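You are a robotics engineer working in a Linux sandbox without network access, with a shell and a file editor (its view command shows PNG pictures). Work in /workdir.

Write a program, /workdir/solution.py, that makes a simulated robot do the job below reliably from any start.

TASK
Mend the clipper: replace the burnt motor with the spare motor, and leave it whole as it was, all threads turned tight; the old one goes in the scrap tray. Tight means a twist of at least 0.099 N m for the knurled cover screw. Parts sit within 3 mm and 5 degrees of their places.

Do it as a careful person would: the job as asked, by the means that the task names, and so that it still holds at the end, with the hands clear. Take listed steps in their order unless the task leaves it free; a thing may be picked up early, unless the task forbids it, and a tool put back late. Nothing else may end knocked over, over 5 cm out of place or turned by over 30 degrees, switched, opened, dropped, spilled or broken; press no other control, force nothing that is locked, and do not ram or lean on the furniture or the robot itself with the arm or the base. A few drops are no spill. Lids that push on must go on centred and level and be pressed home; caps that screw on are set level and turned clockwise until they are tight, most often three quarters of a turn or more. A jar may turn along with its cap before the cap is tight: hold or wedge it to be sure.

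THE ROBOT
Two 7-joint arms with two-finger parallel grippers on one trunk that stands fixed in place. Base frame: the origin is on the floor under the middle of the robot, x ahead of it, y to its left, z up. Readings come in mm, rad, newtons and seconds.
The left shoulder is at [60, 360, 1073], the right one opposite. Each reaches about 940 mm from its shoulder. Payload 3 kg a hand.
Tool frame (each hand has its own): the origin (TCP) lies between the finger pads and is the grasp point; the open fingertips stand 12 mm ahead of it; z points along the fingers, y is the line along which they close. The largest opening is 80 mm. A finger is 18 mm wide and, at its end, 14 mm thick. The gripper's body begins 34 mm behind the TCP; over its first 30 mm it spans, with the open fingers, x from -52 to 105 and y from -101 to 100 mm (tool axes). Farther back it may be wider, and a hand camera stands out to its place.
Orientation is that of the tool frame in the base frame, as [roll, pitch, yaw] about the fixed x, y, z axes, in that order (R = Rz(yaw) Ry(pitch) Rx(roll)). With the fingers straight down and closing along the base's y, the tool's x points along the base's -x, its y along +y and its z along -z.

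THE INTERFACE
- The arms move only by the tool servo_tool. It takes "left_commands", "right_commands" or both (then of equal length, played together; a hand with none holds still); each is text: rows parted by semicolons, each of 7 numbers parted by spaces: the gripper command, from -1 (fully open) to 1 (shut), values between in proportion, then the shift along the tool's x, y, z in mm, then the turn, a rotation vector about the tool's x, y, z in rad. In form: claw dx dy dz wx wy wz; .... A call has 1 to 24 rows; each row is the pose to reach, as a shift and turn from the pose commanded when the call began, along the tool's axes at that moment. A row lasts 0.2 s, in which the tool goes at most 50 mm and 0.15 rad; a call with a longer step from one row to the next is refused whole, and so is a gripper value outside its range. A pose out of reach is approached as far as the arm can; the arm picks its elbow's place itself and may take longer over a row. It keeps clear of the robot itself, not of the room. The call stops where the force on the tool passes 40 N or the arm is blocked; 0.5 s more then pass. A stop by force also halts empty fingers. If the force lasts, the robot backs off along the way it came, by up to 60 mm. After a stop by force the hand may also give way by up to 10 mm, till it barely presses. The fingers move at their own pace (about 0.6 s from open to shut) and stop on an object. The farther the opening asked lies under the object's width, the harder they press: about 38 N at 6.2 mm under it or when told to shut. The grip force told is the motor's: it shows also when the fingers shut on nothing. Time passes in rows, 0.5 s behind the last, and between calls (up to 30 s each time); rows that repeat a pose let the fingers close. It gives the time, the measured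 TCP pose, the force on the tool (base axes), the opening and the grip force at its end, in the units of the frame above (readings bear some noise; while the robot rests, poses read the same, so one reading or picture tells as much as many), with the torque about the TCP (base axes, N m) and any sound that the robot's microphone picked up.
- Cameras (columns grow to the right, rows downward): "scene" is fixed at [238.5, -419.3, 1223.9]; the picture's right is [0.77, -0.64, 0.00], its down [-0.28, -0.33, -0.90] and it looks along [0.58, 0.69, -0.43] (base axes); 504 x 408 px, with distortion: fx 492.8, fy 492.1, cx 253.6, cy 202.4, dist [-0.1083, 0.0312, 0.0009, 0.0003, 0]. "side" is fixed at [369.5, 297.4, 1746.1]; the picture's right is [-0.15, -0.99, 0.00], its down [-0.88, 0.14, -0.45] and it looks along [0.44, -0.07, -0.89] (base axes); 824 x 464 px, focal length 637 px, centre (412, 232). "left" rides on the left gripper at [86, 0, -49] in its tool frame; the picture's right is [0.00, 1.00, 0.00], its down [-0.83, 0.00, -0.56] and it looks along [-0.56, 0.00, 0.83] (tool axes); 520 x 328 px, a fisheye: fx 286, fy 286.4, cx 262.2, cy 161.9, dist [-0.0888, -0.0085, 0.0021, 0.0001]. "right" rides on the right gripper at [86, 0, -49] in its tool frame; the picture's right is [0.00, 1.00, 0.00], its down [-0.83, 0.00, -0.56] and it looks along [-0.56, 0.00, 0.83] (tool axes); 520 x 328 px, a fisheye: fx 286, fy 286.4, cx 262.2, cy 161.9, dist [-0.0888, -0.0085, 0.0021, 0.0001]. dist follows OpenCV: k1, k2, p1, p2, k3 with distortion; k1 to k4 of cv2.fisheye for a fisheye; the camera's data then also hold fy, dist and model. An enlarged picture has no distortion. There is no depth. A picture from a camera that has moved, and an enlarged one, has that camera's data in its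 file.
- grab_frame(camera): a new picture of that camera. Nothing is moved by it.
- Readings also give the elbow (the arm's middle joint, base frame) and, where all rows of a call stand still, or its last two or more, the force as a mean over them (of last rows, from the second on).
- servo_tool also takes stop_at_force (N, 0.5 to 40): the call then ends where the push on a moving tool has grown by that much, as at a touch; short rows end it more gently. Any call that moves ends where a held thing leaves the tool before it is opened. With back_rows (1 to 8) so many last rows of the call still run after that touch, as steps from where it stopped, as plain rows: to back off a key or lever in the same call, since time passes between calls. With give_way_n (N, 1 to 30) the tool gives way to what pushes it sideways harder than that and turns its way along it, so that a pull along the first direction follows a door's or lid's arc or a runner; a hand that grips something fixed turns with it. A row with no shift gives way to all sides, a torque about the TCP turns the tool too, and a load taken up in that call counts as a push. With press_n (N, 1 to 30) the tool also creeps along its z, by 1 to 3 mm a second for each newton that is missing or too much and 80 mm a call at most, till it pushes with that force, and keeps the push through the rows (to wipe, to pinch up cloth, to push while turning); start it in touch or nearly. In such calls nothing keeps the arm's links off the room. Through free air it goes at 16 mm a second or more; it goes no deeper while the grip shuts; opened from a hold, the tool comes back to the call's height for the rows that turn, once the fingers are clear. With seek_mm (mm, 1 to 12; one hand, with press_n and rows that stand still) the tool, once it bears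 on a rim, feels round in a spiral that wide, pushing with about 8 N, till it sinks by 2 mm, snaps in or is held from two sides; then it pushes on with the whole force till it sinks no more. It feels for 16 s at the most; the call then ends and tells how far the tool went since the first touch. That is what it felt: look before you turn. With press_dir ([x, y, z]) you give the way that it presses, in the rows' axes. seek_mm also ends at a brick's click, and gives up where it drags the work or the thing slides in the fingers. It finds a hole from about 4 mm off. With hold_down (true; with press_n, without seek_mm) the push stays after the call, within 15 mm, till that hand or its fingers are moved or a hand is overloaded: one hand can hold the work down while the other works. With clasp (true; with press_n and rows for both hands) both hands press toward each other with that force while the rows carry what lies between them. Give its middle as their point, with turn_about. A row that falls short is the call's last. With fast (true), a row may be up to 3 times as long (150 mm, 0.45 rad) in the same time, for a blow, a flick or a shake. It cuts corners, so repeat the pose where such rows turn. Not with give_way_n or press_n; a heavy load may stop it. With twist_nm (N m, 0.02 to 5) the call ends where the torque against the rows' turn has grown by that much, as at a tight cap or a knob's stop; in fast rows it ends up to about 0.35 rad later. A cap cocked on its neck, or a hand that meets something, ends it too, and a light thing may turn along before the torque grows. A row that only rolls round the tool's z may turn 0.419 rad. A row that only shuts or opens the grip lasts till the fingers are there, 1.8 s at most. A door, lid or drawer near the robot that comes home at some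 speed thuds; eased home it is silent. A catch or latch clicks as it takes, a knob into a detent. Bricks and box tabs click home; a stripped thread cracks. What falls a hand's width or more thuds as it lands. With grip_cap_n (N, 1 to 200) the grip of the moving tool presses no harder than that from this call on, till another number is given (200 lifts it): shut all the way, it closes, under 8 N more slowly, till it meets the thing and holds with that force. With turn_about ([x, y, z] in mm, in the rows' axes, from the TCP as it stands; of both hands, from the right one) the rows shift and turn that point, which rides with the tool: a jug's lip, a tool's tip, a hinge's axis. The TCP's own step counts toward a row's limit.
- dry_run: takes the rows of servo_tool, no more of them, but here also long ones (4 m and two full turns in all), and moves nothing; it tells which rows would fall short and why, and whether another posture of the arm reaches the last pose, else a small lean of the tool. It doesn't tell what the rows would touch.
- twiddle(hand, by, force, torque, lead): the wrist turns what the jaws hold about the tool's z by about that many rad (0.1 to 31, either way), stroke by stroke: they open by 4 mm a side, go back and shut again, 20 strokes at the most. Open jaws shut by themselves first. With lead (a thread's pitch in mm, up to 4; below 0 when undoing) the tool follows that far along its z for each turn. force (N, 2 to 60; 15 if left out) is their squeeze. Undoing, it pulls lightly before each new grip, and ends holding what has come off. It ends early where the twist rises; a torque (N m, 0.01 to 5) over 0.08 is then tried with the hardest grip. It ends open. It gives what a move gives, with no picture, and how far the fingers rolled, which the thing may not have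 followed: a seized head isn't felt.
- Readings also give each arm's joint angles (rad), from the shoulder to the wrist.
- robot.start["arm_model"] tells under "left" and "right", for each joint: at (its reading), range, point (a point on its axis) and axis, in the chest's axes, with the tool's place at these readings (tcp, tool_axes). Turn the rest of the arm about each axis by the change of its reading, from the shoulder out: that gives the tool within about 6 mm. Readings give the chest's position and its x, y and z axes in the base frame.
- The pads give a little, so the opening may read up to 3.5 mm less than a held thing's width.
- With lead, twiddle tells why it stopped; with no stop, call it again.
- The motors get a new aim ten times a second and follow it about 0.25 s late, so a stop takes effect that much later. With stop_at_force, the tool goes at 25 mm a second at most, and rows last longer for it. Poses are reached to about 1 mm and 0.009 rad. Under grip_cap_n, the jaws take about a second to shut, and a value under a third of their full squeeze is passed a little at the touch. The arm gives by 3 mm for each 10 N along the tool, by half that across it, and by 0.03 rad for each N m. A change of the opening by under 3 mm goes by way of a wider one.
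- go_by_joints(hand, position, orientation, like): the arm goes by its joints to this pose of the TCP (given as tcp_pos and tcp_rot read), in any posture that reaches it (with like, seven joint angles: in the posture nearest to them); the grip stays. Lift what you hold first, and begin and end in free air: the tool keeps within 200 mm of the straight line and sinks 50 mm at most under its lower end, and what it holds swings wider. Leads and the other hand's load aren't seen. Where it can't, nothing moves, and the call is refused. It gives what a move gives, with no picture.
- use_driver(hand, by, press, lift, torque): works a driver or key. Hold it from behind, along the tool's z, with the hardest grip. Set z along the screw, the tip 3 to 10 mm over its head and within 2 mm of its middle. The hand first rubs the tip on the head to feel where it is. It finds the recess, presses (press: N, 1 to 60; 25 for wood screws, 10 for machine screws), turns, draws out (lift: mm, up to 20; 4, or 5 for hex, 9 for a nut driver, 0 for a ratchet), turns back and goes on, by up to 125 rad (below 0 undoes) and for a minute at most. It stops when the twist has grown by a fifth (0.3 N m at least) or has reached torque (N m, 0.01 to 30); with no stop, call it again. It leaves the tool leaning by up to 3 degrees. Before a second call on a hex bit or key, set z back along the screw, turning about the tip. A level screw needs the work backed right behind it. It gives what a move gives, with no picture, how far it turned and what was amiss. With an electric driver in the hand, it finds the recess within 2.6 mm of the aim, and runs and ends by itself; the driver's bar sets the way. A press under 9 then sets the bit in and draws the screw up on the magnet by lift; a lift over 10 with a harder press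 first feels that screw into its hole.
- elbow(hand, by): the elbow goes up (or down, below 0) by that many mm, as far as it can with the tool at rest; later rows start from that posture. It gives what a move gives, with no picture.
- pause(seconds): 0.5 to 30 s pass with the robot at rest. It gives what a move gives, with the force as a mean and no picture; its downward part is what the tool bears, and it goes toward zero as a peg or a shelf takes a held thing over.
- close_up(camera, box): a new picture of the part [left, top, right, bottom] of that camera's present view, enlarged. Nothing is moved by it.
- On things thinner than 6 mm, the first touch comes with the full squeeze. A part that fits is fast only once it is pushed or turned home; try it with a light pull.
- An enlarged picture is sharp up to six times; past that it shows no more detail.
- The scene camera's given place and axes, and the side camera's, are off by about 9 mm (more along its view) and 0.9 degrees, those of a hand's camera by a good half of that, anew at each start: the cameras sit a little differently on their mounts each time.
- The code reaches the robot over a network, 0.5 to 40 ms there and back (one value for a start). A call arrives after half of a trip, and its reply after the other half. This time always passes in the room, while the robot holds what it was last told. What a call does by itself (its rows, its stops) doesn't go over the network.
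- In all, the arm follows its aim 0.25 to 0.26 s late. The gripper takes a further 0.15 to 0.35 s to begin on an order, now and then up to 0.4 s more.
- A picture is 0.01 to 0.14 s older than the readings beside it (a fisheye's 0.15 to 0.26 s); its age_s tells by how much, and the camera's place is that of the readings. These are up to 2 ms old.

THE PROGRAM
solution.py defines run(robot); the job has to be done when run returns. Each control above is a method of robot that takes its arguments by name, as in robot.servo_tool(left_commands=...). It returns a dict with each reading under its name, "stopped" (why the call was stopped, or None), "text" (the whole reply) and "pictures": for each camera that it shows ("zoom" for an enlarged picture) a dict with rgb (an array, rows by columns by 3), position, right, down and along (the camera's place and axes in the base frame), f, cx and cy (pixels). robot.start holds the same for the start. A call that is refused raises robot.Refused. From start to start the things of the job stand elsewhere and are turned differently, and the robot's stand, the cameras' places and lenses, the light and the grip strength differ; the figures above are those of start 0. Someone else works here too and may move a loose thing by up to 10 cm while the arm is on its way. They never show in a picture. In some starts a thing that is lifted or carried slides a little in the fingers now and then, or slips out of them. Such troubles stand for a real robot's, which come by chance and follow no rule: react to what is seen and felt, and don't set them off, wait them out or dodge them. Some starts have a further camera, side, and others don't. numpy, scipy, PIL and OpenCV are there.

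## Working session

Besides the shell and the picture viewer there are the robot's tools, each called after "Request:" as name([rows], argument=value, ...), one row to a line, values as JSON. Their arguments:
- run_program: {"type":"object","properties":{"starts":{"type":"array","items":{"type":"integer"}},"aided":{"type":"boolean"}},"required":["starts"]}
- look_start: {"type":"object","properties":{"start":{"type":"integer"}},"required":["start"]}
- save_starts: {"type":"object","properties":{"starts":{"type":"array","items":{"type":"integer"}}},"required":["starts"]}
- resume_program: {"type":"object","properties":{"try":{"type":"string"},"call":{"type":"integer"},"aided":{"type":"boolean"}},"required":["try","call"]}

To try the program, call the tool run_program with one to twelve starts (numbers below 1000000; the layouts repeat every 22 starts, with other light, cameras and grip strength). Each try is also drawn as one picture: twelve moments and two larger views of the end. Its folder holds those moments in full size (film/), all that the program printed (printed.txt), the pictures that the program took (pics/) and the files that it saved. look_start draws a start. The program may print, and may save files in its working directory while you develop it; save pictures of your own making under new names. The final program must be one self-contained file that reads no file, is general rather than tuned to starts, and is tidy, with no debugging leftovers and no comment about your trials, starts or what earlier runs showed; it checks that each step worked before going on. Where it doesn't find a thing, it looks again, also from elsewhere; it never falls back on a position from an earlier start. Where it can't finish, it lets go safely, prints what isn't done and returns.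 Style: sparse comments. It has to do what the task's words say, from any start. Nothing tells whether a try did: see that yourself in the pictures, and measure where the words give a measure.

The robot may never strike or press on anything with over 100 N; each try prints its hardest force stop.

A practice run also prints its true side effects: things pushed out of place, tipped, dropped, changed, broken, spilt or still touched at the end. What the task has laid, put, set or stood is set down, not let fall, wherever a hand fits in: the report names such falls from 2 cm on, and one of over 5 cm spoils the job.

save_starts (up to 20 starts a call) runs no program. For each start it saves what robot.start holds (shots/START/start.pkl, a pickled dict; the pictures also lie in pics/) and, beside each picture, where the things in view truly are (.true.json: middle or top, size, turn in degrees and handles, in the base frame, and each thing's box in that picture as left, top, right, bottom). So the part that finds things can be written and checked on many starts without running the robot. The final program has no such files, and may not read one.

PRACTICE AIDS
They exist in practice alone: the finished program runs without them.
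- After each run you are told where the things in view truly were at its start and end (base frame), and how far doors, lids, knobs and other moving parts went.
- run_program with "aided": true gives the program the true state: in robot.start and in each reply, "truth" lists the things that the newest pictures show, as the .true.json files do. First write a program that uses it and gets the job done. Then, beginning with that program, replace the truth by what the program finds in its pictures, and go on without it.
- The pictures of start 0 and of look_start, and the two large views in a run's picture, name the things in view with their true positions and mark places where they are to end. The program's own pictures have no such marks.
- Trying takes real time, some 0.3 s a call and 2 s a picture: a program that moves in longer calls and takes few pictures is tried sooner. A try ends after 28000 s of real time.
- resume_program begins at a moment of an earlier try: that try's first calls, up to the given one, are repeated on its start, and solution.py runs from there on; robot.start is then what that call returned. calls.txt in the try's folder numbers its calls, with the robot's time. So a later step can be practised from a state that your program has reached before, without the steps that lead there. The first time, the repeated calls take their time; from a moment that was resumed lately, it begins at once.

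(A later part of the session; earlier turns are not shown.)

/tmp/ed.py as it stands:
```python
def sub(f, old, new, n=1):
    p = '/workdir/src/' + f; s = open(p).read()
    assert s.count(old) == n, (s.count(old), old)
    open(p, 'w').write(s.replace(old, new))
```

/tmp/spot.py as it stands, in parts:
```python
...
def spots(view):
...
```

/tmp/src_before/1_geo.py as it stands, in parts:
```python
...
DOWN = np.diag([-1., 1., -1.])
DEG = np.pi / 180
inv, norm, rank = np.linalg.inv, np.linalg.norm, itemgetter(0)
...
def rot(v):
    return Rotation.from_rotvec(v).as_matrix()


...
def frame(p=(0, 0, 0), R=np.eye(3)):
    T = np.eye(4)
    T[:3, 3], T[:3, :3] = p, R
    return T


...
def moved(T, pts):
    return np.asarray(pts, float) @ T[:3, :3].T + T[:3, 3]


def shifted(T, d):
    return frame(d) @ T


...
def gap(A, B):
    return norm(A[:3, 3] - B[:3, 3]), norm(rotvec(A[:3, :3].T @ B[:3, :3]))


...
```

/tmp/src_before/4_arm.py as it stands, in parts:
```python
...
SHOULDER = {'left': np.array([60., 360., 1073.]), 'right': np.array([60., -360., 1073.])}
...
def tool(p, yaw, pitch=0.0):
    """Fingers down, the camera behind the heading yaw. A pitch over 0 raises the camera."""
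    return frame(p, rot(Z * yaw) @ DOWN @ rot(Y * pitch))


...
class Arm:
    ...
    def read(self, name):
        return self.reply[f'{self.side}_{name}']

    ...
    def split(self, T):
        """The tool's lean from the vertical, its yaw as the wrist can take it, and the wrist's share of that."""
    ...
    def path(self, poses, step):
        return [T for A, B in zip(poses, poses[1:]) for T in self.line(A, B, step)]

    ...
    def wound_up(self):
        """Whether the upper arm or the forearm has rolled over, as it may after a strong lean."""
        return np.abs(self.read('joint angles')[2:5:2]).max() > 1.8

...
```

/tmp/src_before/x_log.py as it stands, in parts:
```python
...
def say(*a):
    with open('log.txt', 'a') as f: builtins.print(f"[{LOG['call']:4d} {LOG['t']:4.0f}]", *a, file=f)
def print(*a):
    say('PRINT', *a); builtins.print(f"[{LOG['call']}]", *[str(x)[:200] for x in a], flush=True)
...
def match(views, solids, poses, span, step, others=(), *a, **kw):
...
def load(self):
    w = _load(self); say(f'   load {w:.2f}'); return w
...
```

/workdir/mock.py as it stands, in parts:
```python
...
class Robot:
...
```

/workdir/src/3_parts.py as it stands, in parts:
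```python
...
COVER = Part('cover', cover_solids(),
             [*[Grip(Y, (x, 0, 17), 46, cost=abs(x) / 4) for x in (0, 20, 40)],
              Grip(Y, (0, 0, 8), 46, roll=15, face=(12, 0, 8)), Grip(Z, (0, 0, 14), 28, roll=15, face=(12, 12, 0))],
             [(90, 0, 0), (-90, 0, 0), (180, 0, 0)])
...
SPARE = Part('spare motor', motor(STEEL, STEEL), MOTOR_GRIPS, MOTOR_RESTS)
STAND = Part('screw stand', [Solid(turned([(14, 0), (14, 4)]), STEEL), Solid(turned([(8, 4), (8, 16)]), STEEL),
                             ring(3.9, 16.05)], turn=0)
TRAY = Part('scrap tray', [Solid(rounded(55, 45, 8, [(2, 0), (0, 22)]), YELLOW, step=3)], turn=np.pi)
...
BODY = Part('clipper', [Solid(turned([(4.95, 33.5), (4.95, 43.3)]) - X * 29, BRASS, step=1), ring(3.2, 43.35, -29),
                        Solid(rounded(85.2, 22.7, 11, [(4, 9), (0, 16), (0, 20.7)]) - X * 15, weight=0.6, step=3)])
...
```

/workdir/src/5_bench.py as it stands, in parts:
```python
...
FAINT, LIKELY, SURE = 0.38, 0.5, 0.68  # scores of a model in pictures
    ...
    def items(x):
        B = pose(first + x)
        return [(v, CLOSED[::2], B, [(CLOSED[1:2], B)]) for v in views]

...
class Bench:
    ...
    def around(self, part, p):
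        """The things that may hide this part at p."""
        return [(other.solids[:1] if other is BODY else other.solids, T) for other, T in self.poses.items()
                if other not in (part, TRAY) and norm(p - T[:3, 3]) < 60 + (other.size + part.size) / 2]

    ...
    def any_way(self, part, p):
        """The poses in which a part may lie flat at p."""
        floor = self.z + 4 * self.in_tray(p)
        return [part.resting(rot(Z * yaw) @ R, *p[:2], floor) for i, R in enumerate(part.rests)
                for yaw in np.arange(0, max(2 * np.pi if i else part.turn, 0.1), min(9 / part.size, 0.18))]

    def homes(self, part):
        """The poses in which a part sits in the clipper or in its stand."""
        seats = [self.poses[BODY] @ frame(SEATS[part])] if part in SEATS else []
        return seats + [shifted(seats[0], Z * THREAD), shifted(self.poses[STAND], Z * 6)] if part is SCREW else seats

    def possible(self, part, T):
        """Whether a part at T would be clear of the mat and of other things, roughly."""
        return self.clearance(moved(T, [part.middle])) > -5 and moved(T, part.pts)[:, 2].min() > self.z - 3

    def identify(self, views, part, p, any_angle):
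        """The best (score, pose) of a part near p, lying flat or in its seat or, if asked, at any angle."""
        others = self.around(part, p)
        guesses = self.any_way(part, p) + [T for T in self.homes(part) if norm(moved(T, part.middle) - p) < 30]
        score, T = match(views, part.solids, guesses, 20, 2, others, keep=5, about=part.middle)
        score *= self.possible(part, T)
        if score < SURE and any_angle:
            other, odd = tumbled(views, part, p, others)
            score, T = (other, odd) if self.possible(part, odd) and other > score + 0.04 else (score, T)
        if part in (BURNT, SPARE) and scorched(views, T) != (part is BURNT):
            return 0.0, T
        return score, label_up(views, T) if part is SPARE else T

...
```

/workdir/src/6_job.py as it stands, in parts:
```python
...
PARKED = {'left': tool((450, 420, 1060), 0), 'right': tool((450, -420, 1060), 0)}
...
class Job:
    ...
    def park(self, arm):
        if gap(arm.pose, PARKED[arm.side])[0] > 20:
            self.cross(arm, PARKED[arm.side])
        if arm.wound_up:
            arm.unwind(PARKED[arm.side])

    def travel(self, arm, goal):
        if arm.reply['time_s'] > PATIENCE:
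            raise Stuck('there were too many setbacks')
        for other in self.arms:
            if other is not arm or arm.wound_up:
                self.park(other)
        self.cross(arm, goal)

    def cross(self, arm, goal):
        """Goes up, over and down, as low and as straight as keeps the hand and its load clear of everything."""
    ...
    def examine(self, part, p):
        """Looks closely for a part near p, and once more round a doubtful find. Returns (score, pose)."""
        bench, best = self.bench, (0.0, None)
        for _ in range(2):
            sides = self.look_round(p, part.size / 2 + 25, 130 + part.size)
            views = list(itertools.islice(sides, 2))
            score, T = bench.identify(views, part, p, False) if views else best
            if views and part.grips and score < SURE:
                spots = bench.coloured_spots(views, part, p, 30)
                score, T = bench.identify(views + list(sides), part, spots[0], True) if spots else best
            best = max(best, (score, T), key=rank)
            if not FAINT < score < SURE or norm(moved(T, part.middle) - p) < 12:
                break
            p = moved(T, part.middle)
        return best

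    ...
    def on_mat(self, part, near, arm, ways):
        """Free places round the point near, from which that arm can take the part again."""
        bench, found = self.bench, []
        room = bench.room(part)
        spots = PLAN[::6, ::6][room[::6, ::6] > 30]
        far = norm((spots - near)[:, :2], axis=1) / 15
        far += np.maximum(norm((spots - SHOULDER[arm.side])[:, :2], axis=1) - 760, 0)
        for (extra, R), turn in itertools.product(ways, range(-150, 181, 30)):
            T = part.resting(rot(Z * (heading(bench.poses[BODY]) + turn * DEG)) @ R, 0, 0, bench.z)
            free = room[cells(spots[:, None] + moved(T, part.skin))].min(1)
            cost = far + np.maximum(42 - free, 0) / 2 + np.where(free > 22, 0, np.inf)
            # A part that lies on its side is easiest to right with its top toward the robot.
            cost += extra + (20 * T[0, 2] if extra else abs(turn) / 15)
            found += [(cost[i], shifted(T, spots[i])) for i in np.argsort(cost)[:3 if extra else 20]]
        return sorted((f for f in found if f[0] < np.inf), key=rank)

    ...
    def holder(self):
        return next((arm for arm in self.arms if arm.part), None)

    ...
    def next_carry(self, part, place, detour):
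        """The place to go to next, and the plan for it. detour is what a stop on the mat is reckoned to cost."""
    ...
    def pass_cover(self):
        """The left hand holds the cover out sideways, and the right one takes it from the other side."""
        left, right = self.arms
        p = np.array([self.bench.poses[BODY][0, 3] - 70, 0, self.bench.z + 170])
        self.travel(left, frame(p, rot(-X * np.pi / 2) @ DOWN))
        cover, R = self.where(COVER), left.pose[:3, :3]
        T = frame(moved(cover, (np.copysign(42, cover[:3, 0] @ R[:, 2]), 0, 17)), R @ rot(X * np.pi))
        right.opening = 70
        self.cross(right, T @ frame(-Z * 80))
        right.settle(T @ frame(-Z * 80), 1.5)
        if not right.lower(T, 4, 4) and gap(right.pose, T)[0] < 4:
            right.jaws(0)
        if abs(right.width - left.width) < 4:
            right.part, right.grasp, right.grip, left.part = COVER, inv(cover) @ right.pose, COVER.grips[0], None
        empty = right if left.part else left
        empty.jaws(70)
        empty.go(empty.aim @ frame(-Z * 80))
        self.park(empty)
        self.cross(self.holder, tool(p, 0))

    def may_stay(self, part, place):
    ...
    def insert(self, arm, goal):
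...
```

View /tmp/a.png

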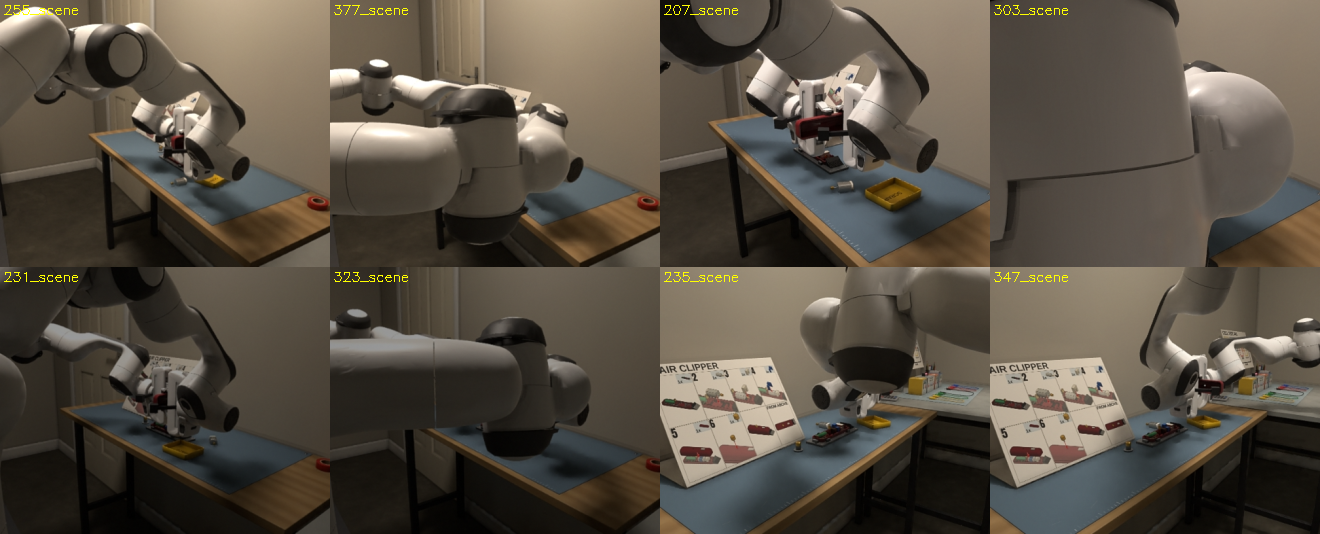

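```bash
cd /workdir && cat > /tmp/e2.py <<'E'
import sys; sys.path.insert(0, '/tmp')
from ed import sub
sub('4_arm.py', '''        """Whether the upper arm or the forearm has rolled over, as it may after a strong lean."""
        return np.abs(self.read('joint angles')[2:5:2]).max() > 1.8''', '''        """Whether the shoulder, the upper arm or the forearm has rolled over, as it may after a strong lean."""
        return np.abs(self.read('joint angles')[0:5:2]).max() > 1.8''')
sub('5_bench.py', '''    def identify(self, views, part, p, any_angle):
        """The best (score, pose) of a part near p, lying flat or in its seat or, if asked, at any angle."""
        others = self.around(part, p)
        guesses = self.any_way(part, p) + [T for T in self.homes(part) if norm(moved(T, part.middle) - p) < 30]
        score, T = match(views, part.solids, guesses, 20, 2, others, keep=5, about=part.middle)
        score *= self.possible(part, T)
        if score < SURE and any_angle:
''', '''    def identify(self, views, part, p, doubtful=()):
        """The best (score, pose) of a part near p, lying flat or in its seat or, after a doubtful find, any way."""
        others = self.around(part, p)
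        guesses = self.any_way(part, p) + [T for T in self.homes(part) if norm(moved(T, part.middle) - p) < 30]
        score, T = match(views, part.solids, [*guesses, *doubtful], 20, 2, others, keep=5, about=part.middle)
        score *= self.possible(part, T)
        if score < SURE and doubtful:
''')
sub('6_job.py', "bench.identify(views, part, p, False)", "bench.identify(views, part, p)")
sub('6_job.py', "bench.identify(views + list(sides), part, spots[0], True)", "bench.identify(views + list(sides), part, spots[0], [T])")
sub('x_log.py', "def identify(self, views, part, p, any_angle):", "def identify(self, views, part, p, any_angle=()):")
sub('6_job.py', '''        far += np.maximum(norm((spots - SHOULDER[arm.side])[:, :2], axis=1) - 760, 0)
''', '''        for user, weight in {self.holder or arm: 3, arm: 1}.items():
            far += weight * np.maximum(norm((spots - SHOULDER[user.side])[:, :2], axis=1) - 760, 0)
''')
sub('6_job.py', '''        p = np.array([self.bench.poses[BODY][0, 3] - 70, 0, self.bench.z + 170])
        self.travel(left, frame(p, rot(-X * np.pi / 2) @ DOWN))
''', '''        middle = tool((self.bench.poses[BODY][0, 3] - 70, 0, self.bench.z + 170), 0)
        aside = {left: shifted(middle, Y * 200), right: shifted(middle, -Y * 200)}
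        self.travel(left, middle)
        self.cross(left, middle @ frame(R=rot(X * np.pi / 2)))
''')
sub('6_job.py', '''        self.cross(right, T @ frame(-Z * 80))
''', '''        self.cross(right, aside[right])
        self.cross(right, T @ frame(-Z * 80))
''')
sub('6_job.py', '''        self.park(empty)
        self.cross(self.holder, tool(p, 0))
''', '''        self.cross(empty, aside[empty])
        self.park(empty)
        self.cross(self.holder, middle)
''')
E
python3 /tmp/e2.py
cat > /tmp/m2.py <<'E'
import sys; sys.argv = sys.argv[:1]
exec(open('/workdir/mock.py').read())
np.set_printoptions(precision=2, suppress=True)
print((tool((0,0,0), 0) @ frame(R=rot(X * np.pi / 2)))[:3, :3].round(2), (rot(-X * np.pi / 2) @ DOWN).round(2))
for n in range(22):
    f = [d for d in sorted(glob.glob('/workdir/runs/04*/bench.pkl')) if int(d.split('start')[1].split('/')[0]) % 22 == n]
    if not f: continue
    z, P, card, mat = pickle.load(open(f[-1], 'rb')); out = []
    for spare in (True, False):
        for x, pitch in ((42, 0), (-42, 0), (42, 30), (-42, -30)):
            job = Job(Robot(n)); b = job.bench; b.z, b.card, b.mat = z, card, mat; b.wall = P['clipper'][0, 3] + 240
            b.poses = {p: P[p.name] for p in (BODY, STAND, TRAY, *[SPARE] * spare)}
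            r = job.right; r.part, r.grip, r.grasp = COVER, COVER.grips[0], tool((x, 0, 17), 0, pitch * DEG)
            try:
                hops = []
                for k in range(4):
                    way, (arm, grasp, grip, goal) = job.next_carry(COVER, job.seat, 20 + 40 * k)
                    r.part = None; b.poses[COVER] = goal; hops.append(arm.side[0])
                    if way == job.seat: break
                out.append(''.join(hops))
            except Exception as e: out.append('FAIL' + ''.join(hops) + type(e).__name__)
    print(n, out, flush=True)
E
time python3 /tmp/m2.py
```

```text
[[-1.  0.  0.]
 [ 0.  0. -1.]
 [ 0. -1. -0.]] [[-1.  0.  0.]
 [ 0.  0. -1.]
 [ 0. -1. -0.]]
0 ['rl', 'rl', 'rl', 'rl', 'rl', 'rl', 'rl', 'rl']
1 ['rl', 'rl', 'rl', 'rl', 'rl', 'rl', 'rl', 'rl']
2 ['rl', 'rl', 'rl', 'rl', 'rl', 'rl', 'rl', 'rl']
3 ['rl', 'rl', 'rl', 'rl', 'rl', 'rl', 'rl', 'rl']
4 ['rl', 'rl', 'rl', 'rl', 'rl', 'rl', 'rl', 'rl']
5 ['rl', 'rl', 'rl', 'rl', 'rl', 'rl', 'rl', 'rl']
6 ['rl', 'rl', 'rl', 'rl', 'rl', 'rl', 'rl', 'rl']
7 ['rl', 'rl', 'rl', 'rl', 'rl', 'rl', 'rl', 'rl']
8 ['rrl', 'rl', 'rrl', 'rl', 'rrl', 'rl', 'rrl', 'rl']
9 ['rl', 'rl', 'rl', 'rl', 'rl', 'rl', 'rl', 'rl']
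10 ['rl', 'rl', 'rl', 'rl', 'rl', 'rl', 'rl', 'rl']
11 ['rl', 'rl', 'rl', 'rl', 'rl', 'rl', 'rl', 'rl']
12 ['rll', 'rll', 'rl', 'rll', 'rll', 'rll', 'rl', 'rll']
13 ['rl', 'rl', 'rl', 'rl', 'rl', 'rl', 'rl', 'rl']
14 ['rl', 'rl', 'rl', 'rl', 'rl', 'rl', 'rl', 'rl']
15 ['rl', 'rl', 'rl', 'rl', 'rl', 'rl', 'rl', 'rl']
16 ['rl', 'rl', 'rl', 'rl', 'rl', 'rl', 'rl', 'rl']
17 ['rl', 'rll', 'rl', 'rl', 'rl', 'rll', 'rl', 'rl']
18 ['rl', 'rl', 'rl', 'rl', 'rl', 'rl', 'rl', 'rl']
19 ['rl', 'rl', 'rl', 'rl', 'rl', 'rl', 'rl', 'rl']
20 ['rl', 'rl', 'rl', 'rl', 'rl', 'rl', 'rl', 'rl']
real	2m59.823s
user	2m40.182s
sys	0m19.606s
```

```bash
cd /workdir && cat > /tmp/e3.py <<'E'
import sys; sys.path.insert(0, '/tmp')
from ed import sub
sub('6_job.py', '''        far = norm((spots - near)[:, :2], axis=1) / 15
        for user, weight in {self.holder or arm: 3, arm: 1}.items():
            far += weight * np.maximum(norm((spots - SHOULDER[user.side])[:, :2], axis=1) - 760, 0)
''', '''        beyond = {side: np.maximum(norm((spots - p)[:, :2], axis=1) - 760, 0) for side, p in SHOULDER.items()}
        far = norm((spots - near)[:, :2], axis=1) / 15 + beyond[arm.side]
        if self.holder not in (None, arm):
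            far += 3 * beyond[self.holder.side]
''')
E
python3 /tmp/e3.py
cat >> src/x_back.py <<'E'
_park = Job.park
def park(self, arm):
    far = gap(arm.pose, PARKED[arm.side])[0] > 20 or arm.wound_up; _park(self, arm)
    if far: say('   parked', arm.side, np.array(arm.read('joint angles')))
Job.park = park
E
./build.sh src/[0-9]_*.py src/x_log.py src/x_back.py
```

```text
(no output)
```

Request:
run_program(starts=[206,20,17,4,12,8], aided=true)

```text
start 206: the program ran to its end; ended at 700 s after 346 calls; force stops 0; side effects: none; picture: runs/050_start206/film.png
truly, at the start (base frame, mm): spare motor middle [847.0, -69.0, 752.0], turned -131.0 degrees; clipper cover middle [790.0, 120.0, 778.0], turned -90.0 degrees; knurled cover screw middle [790.0, 134.0, 790.0], turned -90.0 degrees; scrap tray top [707.0, -67.0, 746.0], turned -85.0 degrees; scrap tray middle [707.0, -67.0, 753.0], turned -85.0 degrees; hair clipper body middle [790.0, 105.0, 768.0], turned -90.0 degrees; leaflet middle [940.0, 344.0, 875.0], turned -91.0 degrees
truly, at the end (base frame, mm): spare motor middle [847.0, -69.0, 752.0], turned -131.0 degrees; drive yoke middle [790.0, 71.0, 766.0], turned -90.0 degrees; clipper cover middle [790.0, 119.0, 778.0], turned -90.0 degrees; motor clamp middle [790.0, 104.0, 770.0], turned -90.0 degrees; knurled cover screw middle [800.0, 280.0, 758.0], turned 76.0 degrees; burnt motor middle [789.0, 95.0, 764.0], turned -90.0 degrees; scrap tray top [707.0, -67.0, 746.0], turned -85.0 degrees
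[346] The clipper is mended.

start 20: the program ran to its end; ended at 696 s after 340 calls; force stops 0; side effects: none; picture: runs/050_start20/film.png
truly, at the start (base frame, mm): spare motor middle [732.0, -46.0, 752.0], turned 158.0 degrees; clipper cover middle [790.0, 170.0, 778.0], turned -90.0 degrees; knurled cover screw middle [790.0, 184.0, 790.0], turned -90.0 degrees; scrap tray top [814.0, -146.0, 746.0], turned -175.0 degrees; scrap tray middle [814.0, -146.0, 753.0], turned -175.0 degrees
truly, at the end (base frame, mm): spare motor middle [732.0, -46.0, 752.0], turned 158.0 degrees; drive yoke middle [790.0, 122.0, 766.0], turned -90.0 degrees; clipper cover middle [790.0, 170.0, 778.0], turned -90.0 degrees; motor clamp middle [790.0, 155.0, 770.0], turned -90.0 degrees; knurled cover screw middle [800.0, 330.0, 758.0], turned 10.0 degrees; burnt motor middle [790.0, 147.0, 764.0], turned -90.0 degrees; scrap tray top [814.0, -146.0, 746.0], turned -175.0 degrees
[340] The clipper is mended.

start 17: the program ran to its end; ended at 844 s after 327 calls; force stops 0; side effects: none; picture: runs/050_start17/film.png
truly, at the start (base frame, mm): spare motor middle [730.0, 33.0, 752.0], turned 174.0 degrees; clipper cover middle [840.0, 220.0, 778.0], turned -90.0 degrees; knurled cover screw middle [840.0, 234.0, 790.0], turned -90.0 degrees; scrap tray top [854.0, -3.0, 746.0], turned -162.0 degrees; hair clipper body middle [840.0, 205.0, 768.0], turned -90.0 degrees; scrap tray middle [854.0, -3.0, 753.0], turned -162.0 degrees
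truly, at the end (base frame, mm): spare motor middle [730.0, 33.0, 752.0], turned 174.0 degrees; drive yoke middle [839.0, 170.0, 766.0], turned -90.0 degrees; clipper cover middle [720.0, -4.0, 767.0], turned -3.0 degrees; motor clamp middle [840.0, 203.0, 770.0], turned -90.0 degrees; knurled cover screw middle [850.0, 380.0, 758.0], turned 41.0 degrees; burnt motor middle [839.0, 194.0, 764.0], turned -90.0 degrees; scrap tray top [854.0, -3.0, 746.0], turned -162.0 degrees
[295] harness: it slipped from the fingers
[298] harness: it has moved
[322] harness: 'NoneType' object is not subscriptable
[327] Not done: harness; put on the cover

start 4: the program ran to its end; ended at 1120 s after 430 calls; force stops 0; side effects: none; picture: runs/050_start4/film.png
truly, at the start (base frame, mm): spare motor middle [782.0, 45.0, 752.0], turned 5.0 degrees; clipper cover middle [690.0, 120.0, 778.0], turned -90.0 degrees; knurled cover screw middle [690.0, 134.0, 790.0], turned -90.0 degrees; scrap tray top [644.0, -102.0, 746.0], turned -26.0 degrees; scrap tray middle [644.0, -102.0, 753.0], turned -26.0 degrees; hair clipper body middle [690.0, 105.0, 768.0], turned -90.0 degrees; leaflet middle [839.0, 402.0, 875.0], turned -89.0 degrees
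truly, at the end (base frame, mm): spare motor middle [782.0, 45.0, 752.0], turned 5.0 degrees; drive yoke middle [690.0, 71.0, 766.0], turned -90.0 degrees; clipper cover middle [690.0, 120.0, 778.0], turned -90.0 degrees; motor clamp middle [690.0, 104.0, 770.0], turned -90.0 degrees; knurled cover screw middle [700.0, 280.0, 758.0], turned 117.0 degrees; burnt motor middle [690.0, 95.0, 764.0], turned -90.0 degrees; scrap tray top [644.0, -102.0, 746.0], turned -26.0 degrees; leaflet middle [839.0, 402.0, 875.0], turned -89.0 degrees
[402] cover: it was not where it had been
[430] The clipper is mended.

start 12: the program ran to its end; ended at 668 s after 323 calls; force stops 0; side effects: none; picture: runs/050_start12/film.png
truly, at the start (base frame, mm): spare motor middle [801.0, -19.0, 752.0], turned -58.0 degrees; clipper cover middle [790.0, 220.0, 778.0], turned -90.0 degrees; knurled cover screw middle [790.0, 234.0, 790.0], turned -90.0 degrees; scrap tray top [702.0, -9.0, 746.0], turned 95.0 degrees; scrap tray middle [702.0, -9.0, 753.0], turned 95.0 degrees; hair clipper body middle [790.0, 205.0, 768.0], turned -90.0 degrees
truly, at the end (base frame, mm): spare motor middle [801.0, -19.0, 752.0], turned -58.0 degrees; drive yoke middle [791.0, 172.0, 766.0], turned -90.0 degrees; clipper cover middle [791.0, 220.0, 778.0], turned -90.0 degrees; motor clamp middle [790.0, 205.0, 770.0], turned -90.0 degrees; knurled cover screw middle [800.0, 379.0, 758.0], turned 81.0 degrees; burnt motor middle [791.0, 196.0, 764.0], turned -89.0 degrees; scrap tray top [702.0, -9.0, 746.0], turned 95.0 degrees
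[272] cover: it is not seen upright in its place
[323] The clipper is mended.

start 8: the program ran to its end; ended at 734 s after 373 calls; force stops 0; side effects: none; picture: runs/050_start8/film.png
truly, at the start (base frame, mm): spare motor middle [847.0, -69.0, 752.0], turned -131.0 degrees; clipper cover middle [790.0, 120.0, 778.0], turned -90.0 degrees; knurled cover screw middle [790.0, 134.0, 790.0], turned -90.0 degrees; scrap tray top [707.0, -67.0, 746.0], turned -85.0 degrees; scrap tray middle [707.0, -67.0, 753.0], turned -85.0 degrees; hair clipper body middle [790.0, 105.0, 768.0], turned -90.0 degrees
truly, at the end (base frame, mm): spare motor middle [847.0, -69.0, 752.0], turned -131.0 degrees; drive yoke middle [790.0, 71.0, 766.0], turned -90.0 degrees; clipper cover middle [791.0, 119.0, 778.0], turned -90.0 degrees; motor clamp middle [791.0, 104.0, 770.0], turned -90.0 degrees; knurled cover screw middle [800.0, 280.0, 758.0], turned 75.0 degrees; burnt motor middle [791.0, 96.0, 764.0], turned -90.0 degrees; scrap tray top [707.0, -67.0, 746.0], turned -85.0 degrees
[373] The clipper is mended.
```

```bash
cd /workdir && ./lg 050 17 175 330 330 | grep -v "cal \|   j \| j right\| j left\|spots" | cut -c1-200 | head -60; echo; grep -h "parked" runs/050_start{4,12,206}/log.txt | cut -c1-100
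```

```text
[176 306] holds w 45.1 grip 49.0 at [739.2 415. 759.7]
[177 307] pass_cover
[178 310] ! left [747.7 293.8 828.7] w 0.0 the held thing left the tool; the commanded pose is now the measured one 
[179 311] hunt cover
[188 324] see identify cover 0.55 at [741.98 381.53 756.81] yaw -80.0 tilt 0.0 true [741.0, 382.0, 757.0] -80.0 tilt 0 pic 188
[195 344] see identify cover 0.42 at [742.05 381.28 756.81] yaw -80.1 tilt 0.0 true [741.0, 382.0, 757.0] -80.0 tilt 0 pic 195
[195 344] see tumbled cover 0.43 at [744.27 381.52 741.88] yaw 101.6 tilt 162.4 true [741.0, 382.0, 757.0] -80.0 tilt 0 pic 195
[201 381] see identify cover 0.49 at [741.98 381.68 756.81] yaw -80.0 tilt 0.0 true [741.0, 382.0, 757.0] -80.0 tilt 0 pic 201
[208 403] see identify cover 0.43 at [741.68 380.19 756.81] yaw -80.4 tilt 0.0 true [741.0, 382.0, 757.0] -80.0 tilt 0 pic 208
[208 403] see tumbled cover 0.51 at [743.07 380.11 742.52] yaw 100.3 tilt 177.3 true [741.0, 382.0, 757.0] -80.0 tilt 0 pic 208
[214 439] see identify cover 0.28 at [834.83 215.28 756.81] yaw -85.9 tilt 180.0 true [741.0, 382.0, 757.0] -80.0 tilt 0 pic 214
[221 462] see identify cover 0.26 at [835.36 231.14 756.81] yaw 96.3 tilt 180.0 true [741.0, 382.0, 757.0] -80.0 tilt 0 pic 221
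[221 462] see tumbled cover 0.30 at [844.43 220.41 757.67] yaw 90.0 tilt 45.9 true [741.0, 382.0, 757.0] -80.0 tilt 0 pic 221
[237 518] see identify cover 0.26 at [840.49 137.55 756.81] yaw -88.6 tilt 180.0 true [741.0, 382.0, 757.0] -80.0 tilt 0 pic 237
[244 541] see identify cover 0.22 at [840.65 140.24 756.81] yaw -88.2 tilt 180.0 true [741.0, 382.0, 757.0] -80.0 tilt 0 pic 244
[244 541] see tumbled cover 0.29 at [844.14 140.44 762.66] yaw 91.2 tilt 49.7 true [741.0, 382.0, 757.0] -80.0 tilt 0 pic 244
[250 581] see identify cover 0.39 at [830.52 194.15 764.98] yaw -89.7 tilt 90.0 true [741.0, 382.0, 757.0] -80.0 tilt 0 pic 250
[257 604] see identify cover 0.39 at [830.38 194.16 764.98] yaw -90.0 tilt 90.0 true [741.0, 382.0, 757.0] -80.0 tilt 0 pic 257
[257 604] see tumbled cover 0.28 at [841.83 137.35 763.54] yaw 91.6 tilt 59.7 true [741.0, 382.0, 757.0] -80.0 tilt 0 pic 257
[263 642] see identify cover 0.32 at [841.62 190.3 756.81] yaw -89.3 tilt 0.0 true [741.0, 382.0, 757.0] -80.0 tilt 0 pic 263
[270 664] see identify cover 0.34 at [839.59 188.29 756.81] yaw -89.5 tilt 180.0 true [741.0, 382.0, 757.0] -80.0 tilt 0 pic 270
[270 664] see tumbled cover 0.44 at [842.39 188.37 764.66] yaw 90.7 tilt 49.9 true [741.0, 382.0, 757.0] -80.0 tilt 0 pic 270
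[276 704] see identify cover 0.35 at [832.23 216.57 756.81] yaw 90.1 tilt 180.0 true [741.0, 382.0, 757.0] -80.0 tilt 0 pic 276
[283 728] see identify cover 0.32 at [837.51 196.76 756.81] yaw 90.1 tilt 180.0 true [741.0, 382.0, 757.0] -80.0 tilt 0 pic 283
[283 728] see tumbled cover 0.29 at [832.16 218.57 763.22] yaw 92.7 tilt 159.0 true [741.0, 382.0, 757.0] -80.0 tilt 0 pic 283
[295 774] PRINT harness: it slipped from the fingers
[295 774] plan cover 3: left grasp [0. 0. 17.] lean 0 yaw -80 goal [741.68 380.19 742.18] -80 spare 110 hand 24
[295 774] pick left cover
[298 779] see recheck cover 0.41 at [730.67 403.62 756.81] yaw -79.4 tilt 0.0 true [721.0, 458.0, 757.0] -80.0 tilt 0 pic 298
[298 779] PRINT harness: it has moved
[298 779] plan cover 3: left grasp [0. 0. 17.] lean 0 yaw -79 goal [730.67 403.62 742.18] -79 spare 120 hand 24
[298 779] pick left cover
[301 782] see recheck cover 0.42 at [729.52 409.26 756.81] yaw -79.5 tilt 0.0 true [721.0, 458.0, 757.0] -80.0 tilt 0 pic 301
[306 788] holds w 45.2 grip 49.0 at [729.5 409.2 758.1]
[307 790] pass_cover
[316 815] jaws right 0 left [767.7 -0.8 912.6] w 45.2 F [-5.8 0.3 3.5] j [-0.05 1.11 0.46 1.23 1.37 1.17 -0.72] right [813. 0.7 912.1] w 0.0 F [6. 0.5 -3.7] j [-0.07 1.36 0.68 0.87 1.05 1.14 -0.52]
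[318 816] jaws right 70 left [769.7 0.3 911.6] w 45.2 F [-0.1 1.1 -0.4] j [-0.05 1.11 0.46 1.23 1.37 1.17 -0.72] right [811.9 2.1 913.5] w 70.5 F [0.2 0.3 0.6] j [-0.07 1.36 0.68 0.88 1.05 1.14 -0.53]
[321 825] parked right [0.1 -0.48 -0.24 2.57 -0.13 1.03 -0.05]
[322 828] passed to left w 45.2 grasp [0.05 0. 15.92]
[322 828] HARNESS holder left
[322 828] plan cover none
[322 828] PRINT harness: 'NoneType' object is not subscriptable
[324 837] ! left [770. 0.4 779.7] w 45.2 touch 
[327 844] parked left [0.4 -0.52 -0.52 2.56 -0.28 1.06 0.08]
[327 844] PRINT Not done: harness; put on the cover
[327 844] end

[   1    3]    parked right [ 0.07 -0.47 -0.21  2.56 -0.11  1.04 -0.06]
[  50   94]    parked left [-0.17 -0.46  0.01  2.57  0.01  1.03 -0.16]
[  65  118]    parked right [ 0.2  -0.48 -0.34  2.56 -0.18  1.05 -0.01]
[ 178  318]    parked left [-0.48 -0.48  0.31  2.57  0.16  1.04 -0.29]
[ 184  334]    parked right [ 0.1  -0.47 -0.24  2.56 -0.12  1.04 -0.06]
[ 261  543]    parked left [-0.48 -0.48  0.31  2.56  0.17  1.04 -0.29]
[ 270  563]    parked right [-0.02 -0.46 -0.14  2.57 -0.07  1.03 -0.11]
[ 430 1120]    parked left [-0.05 -0.46 -0.1   2.56 -0.05  1.04 -0.11]
[   1    3]    parked right [ 0.02 -0.46 -0.17  2.56 -0.09  1.04 -0.09]
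[  50   97]    parked left [-0.25 -0.46  0.09  2.57  0.05  1.03 -0.2 ]
[  66  123]    parked right [ 0.07 -0.46 -0.21  2.56 -0.11  1.03 -0.07]
[ 194  346]    parked left [-0.42 -0.47  0.26  2.56  0.13  1.04 -0.26]
[ 202  367]    parked right [-0.31 -0.46  0.15  2.57  0.08  1.03 -0.22]
[ 255  532]    parked left [-0.47 -0.47  0.3   2.56  0.15  1.04 -0.28]
[ 266  559]    parked right [-0.68 -0.53  0.5   2.56  0.27  1.07 -0.38]
[ 273  584]    parked left [-0.65 -0.52  0.47  2.56  0.26  1.06 -0.36]
[ 291  617]    parked right [-0.45 -0.49  0.29  2.57  0.15  1.05 -0.27]
[ 323  668]    parked left [-0.94 -0.61  0.73  2.54  0.44  1.12 -0.52]
[   1    3]    parked right [ 0.04 -0.46 -0.19  2.56 -0.1   1.03 -0.07]
[  50   96]    parked left [-0.13 -0.47 -0.02  2.58 -0.01  1.03 -0.14]
[  65  120]    parked right [ 0.14 -0.48 -0.28  2.57 -0.14  1.04 -0.03]
[ 196  344]    parked left [-0.29 -0.46  0.13  2.56  0.07  1.04 -0.2 ]
[ 202  359]    parked right [ 0.21 -0.48 -0.35  2.56 -0.18  1.04 -0.01]
[ 272  534]    parked left [-0.52 -0.48  0.34  2.56  0.18  1.04 -0.3 ]
[ 281  554]    parked right [ 0.3  -0.5  -0.44  2.55 -0.24  1.07  0.03]
[ 295  618]    parked left [-0.48 -0.47  0.31  2.55  0.16  1.06 -0.28]
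[ 314  651]    parked right [ 0.65 -0.63 -0.74  2.54 -0.45  1.13  0.21]
[ 346  700]    parked left [-0.76 -0.54  0.57  2.56  0.32  1.07 -0.42]
```

```bash
cd /workdir && ./lg 050 4 330 412 330 | grep -v "cal \|   j \| j right\| j left\|spots" | cut -c1-170 | head -50; echo; ./lg 050 12 240 290 330 | grep -v "cal \|   j \| j right\| j left\|spots" | cut -c1-170 | head -30
```

```text
[335 792] see identify cover 0.24 at [689.17 51.48 756.59] yaw 90.2 tilt 180.0 true [589.0, 99.0, 757.0] -89.0 tilt 0 pic 335
[335 792] see tumbled cover 0.23 at [689.56 55.81 750.65] yaw -115.3 tilt 80.7 true [589.0, 99.0, 757.0] -89.0 tilt 0 pic 335
[341 831] see identify cover 0.38 at [689.32 89.78 756.59] yaw 90.0 tilt 180.0 true [589.0, 99.0, 757.0] -89.0 tilt 0 pic 341
[348 854] see identify cover 0.36 at [689.19 90.05 756.59] yaw 90.1 tilt 180.0 true [589.0, 99.0, 757.0] -89.0 tilt 0 pic 348
[348 854] see tumbled cover 0.25 at [690.65 46. 755.67] yaw 107.8 tilt 99.5 true [589.0, 99.0, 757.0] -89.0 tilt 0 pic 348
[354 892] see identify cover 0.40 at [680.96 117.19 756.59] yaw -89.3 tilt 180.0 true [589.0, 99.0, 757.0] -89.0 tilt 0 pic 354
[361 913] see identify cover 0.34 at [689.38 97.54 756.59] yaw -89.5 tilt 180.0 true [589.0, 99.0, 757.0] -89.0 tilt 0 pic 361
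[361 913] see tumbled cover 0.34 at [692.35 126.61 761.98] yaw 90.1 tilt 38.2 true [589.0, 99.0, 757.0] -89.0 tilt 0 pic 361
[373 960] plan cover 8: left grasp [0. 0. 19.] lean 0 yaw -90 goal [689.83 119.15 762.97] -90 spare 122 hand 30
[373 960] pick left cover
[376 964] see recheck cover 0.18 at [564.15 71.92 756.59] yaw -92.4 tilt 0.0 true [550.0, 54.0, 757.0] -89.0 tilt 0 pic 376
[376 964] hunt cover
[382 974] see identify cover 0.18 at [567.54 86.64 764.77] yaw -105.3 tilt 90.0 true [550.0, 54.0, 757.0] -89.0 tilt 0 pic 382
[389 996] see identify cover 0.56 at [549.22 51.77 756.59] yaw -88.7 tilt 0.0 true [550.0, 54.0, 757.0] -89.0 tilt 0 pic 389
[389 996] see tumbled cover 0.38 at [545.71 83.42 750.58] yaw 91.5 tilt 135.6 true [550.0, 54.0, 757.0] -89.0 tilt 0 pic 389
[395 1034] see identify cover 0.62 at [549.67 53.7 756.59] yaw -88.5 tilt 0.0 true [550.0, 54.0, 757.0] -89.0 tilt 0 pic 395
[402 1055] see identify cover 0.52 at [549.24 52.06 756.59] yaw -88.7 tilt 0.0 true [550.0, 54.0, 757.0] -89.0 tilt 0 pic 402
[402 1055] see tumbled cover 0.48 at [552.86 52.04 746.23] yaw -88.7 tilt 145.9 true [550.0, 54.0, 757.0] -89.0 tilt 0 pic 402
[402 1055] PRINT cover: it was not where it had been
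[402 1055] plan cover 1: left grasp [0. 0. 17.] lean 0 yaw -90 goal [689.83 119.15 762.97] -90 spare 121 hand 28
[402 1055] pick left cover
[406 1089] see recheck cover 0.69 at [549.66 54.2 756.59] yaw -88.6 tilt 0.0 true [550.0, 54.0, 757.0] -89.0 tilt 0 pic 406
[412 1096] holds w 45.2 grip 40.2 at [549.1 54.2 759.2]

[242 500] holds w 45.6 grip 43.3 at [743.4 -125.2 763.4]
[243 501] pass_cover
[250 523] jaws right 0 left [720.8 0.4 912.5] w 45.6 F [0.3 0.6 -0.8] j [-0.59 1.58 1.31 1.57 0.35 0.64 -0.44] right [752.6 -27.9 912.7] w 45.3 F [-1.2 0.1 1.6] j [-0.48 
[252 524] jaws left 70 left [720.8 0.4 912.5] w 70.4 F [-0.1 -0.6 -0.3] j [-0.59 1.58 1.31 1.57 0.35 0.64 -0.44] right [752.7 -28. 912.5] w 45.3 F [-0.3 -0.2 0.2] j [-0.4
[255 532] parked left [-0.47 -0.47 0.3 2.56 0.15 1.04 -0.28]
[256 536] passed to right w 45.3 grasp [-41.35 0.04 16.65]
[256 536] plan cover none
[256 536] plan cover 128: right grasp [-41.35 0.04 16.65] lean 19 yaw 180 goal [737.09 -125. 758.84] -0 spare 165 hand 45
[256 536] put cover between tcp [699.88 -124.87 783.38]
[260 548] ! right [700.3 -124.7 783.7] w 45.3 touch 
[264 552] hunt cover
[266 559] parked right [-0.68 -0.53 0.5 2.56 0.27 1.07 -0.38]
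[272 569] see identify cover 0.71 at [744.72 -124.45 756.58] yaw -0.1 tilt 0.0 true [744.0, -125.0, 757.0] 0.0 tilt 0 pic 272
[272 569] PRINT cover: it is not seen upright in its place
[272 569] plan cover none
[272 569] plan cover 43: right grasp [20. 0. 17.] lean 10 yaw 90 goal [680. 160. 741.95] -90 spare 17 hand 18
[272 569] pick right cover
[273 584] parked left [-0.65 -0.52 0.47 2.56 0.26 1.06 -0.36]
[277 592] see recheck cover 0.59 at [743.23 -125.5 756.58] yaw 0.6 tilt 0.0 true [744.0, -125.0, 757.0] 0.0 tilt 0 pic 277
[282 599] holds w 45.3 grip 42.7 at [763.1 -125.1 758.7]
[283 600] put cover between tcp [679.95 140.13 758.7]
[286 608] ! right [680.1 139.7 758.9] w 45.2 touch 
[290 612] see recheck cover 0.61 at [677.85 159.64 756.58] yaw -91.0 tilt 0.0 true [679.0, 158.0, 757.0] -91.0 tilt 0 pic 290
[290 612] hunt cover
```

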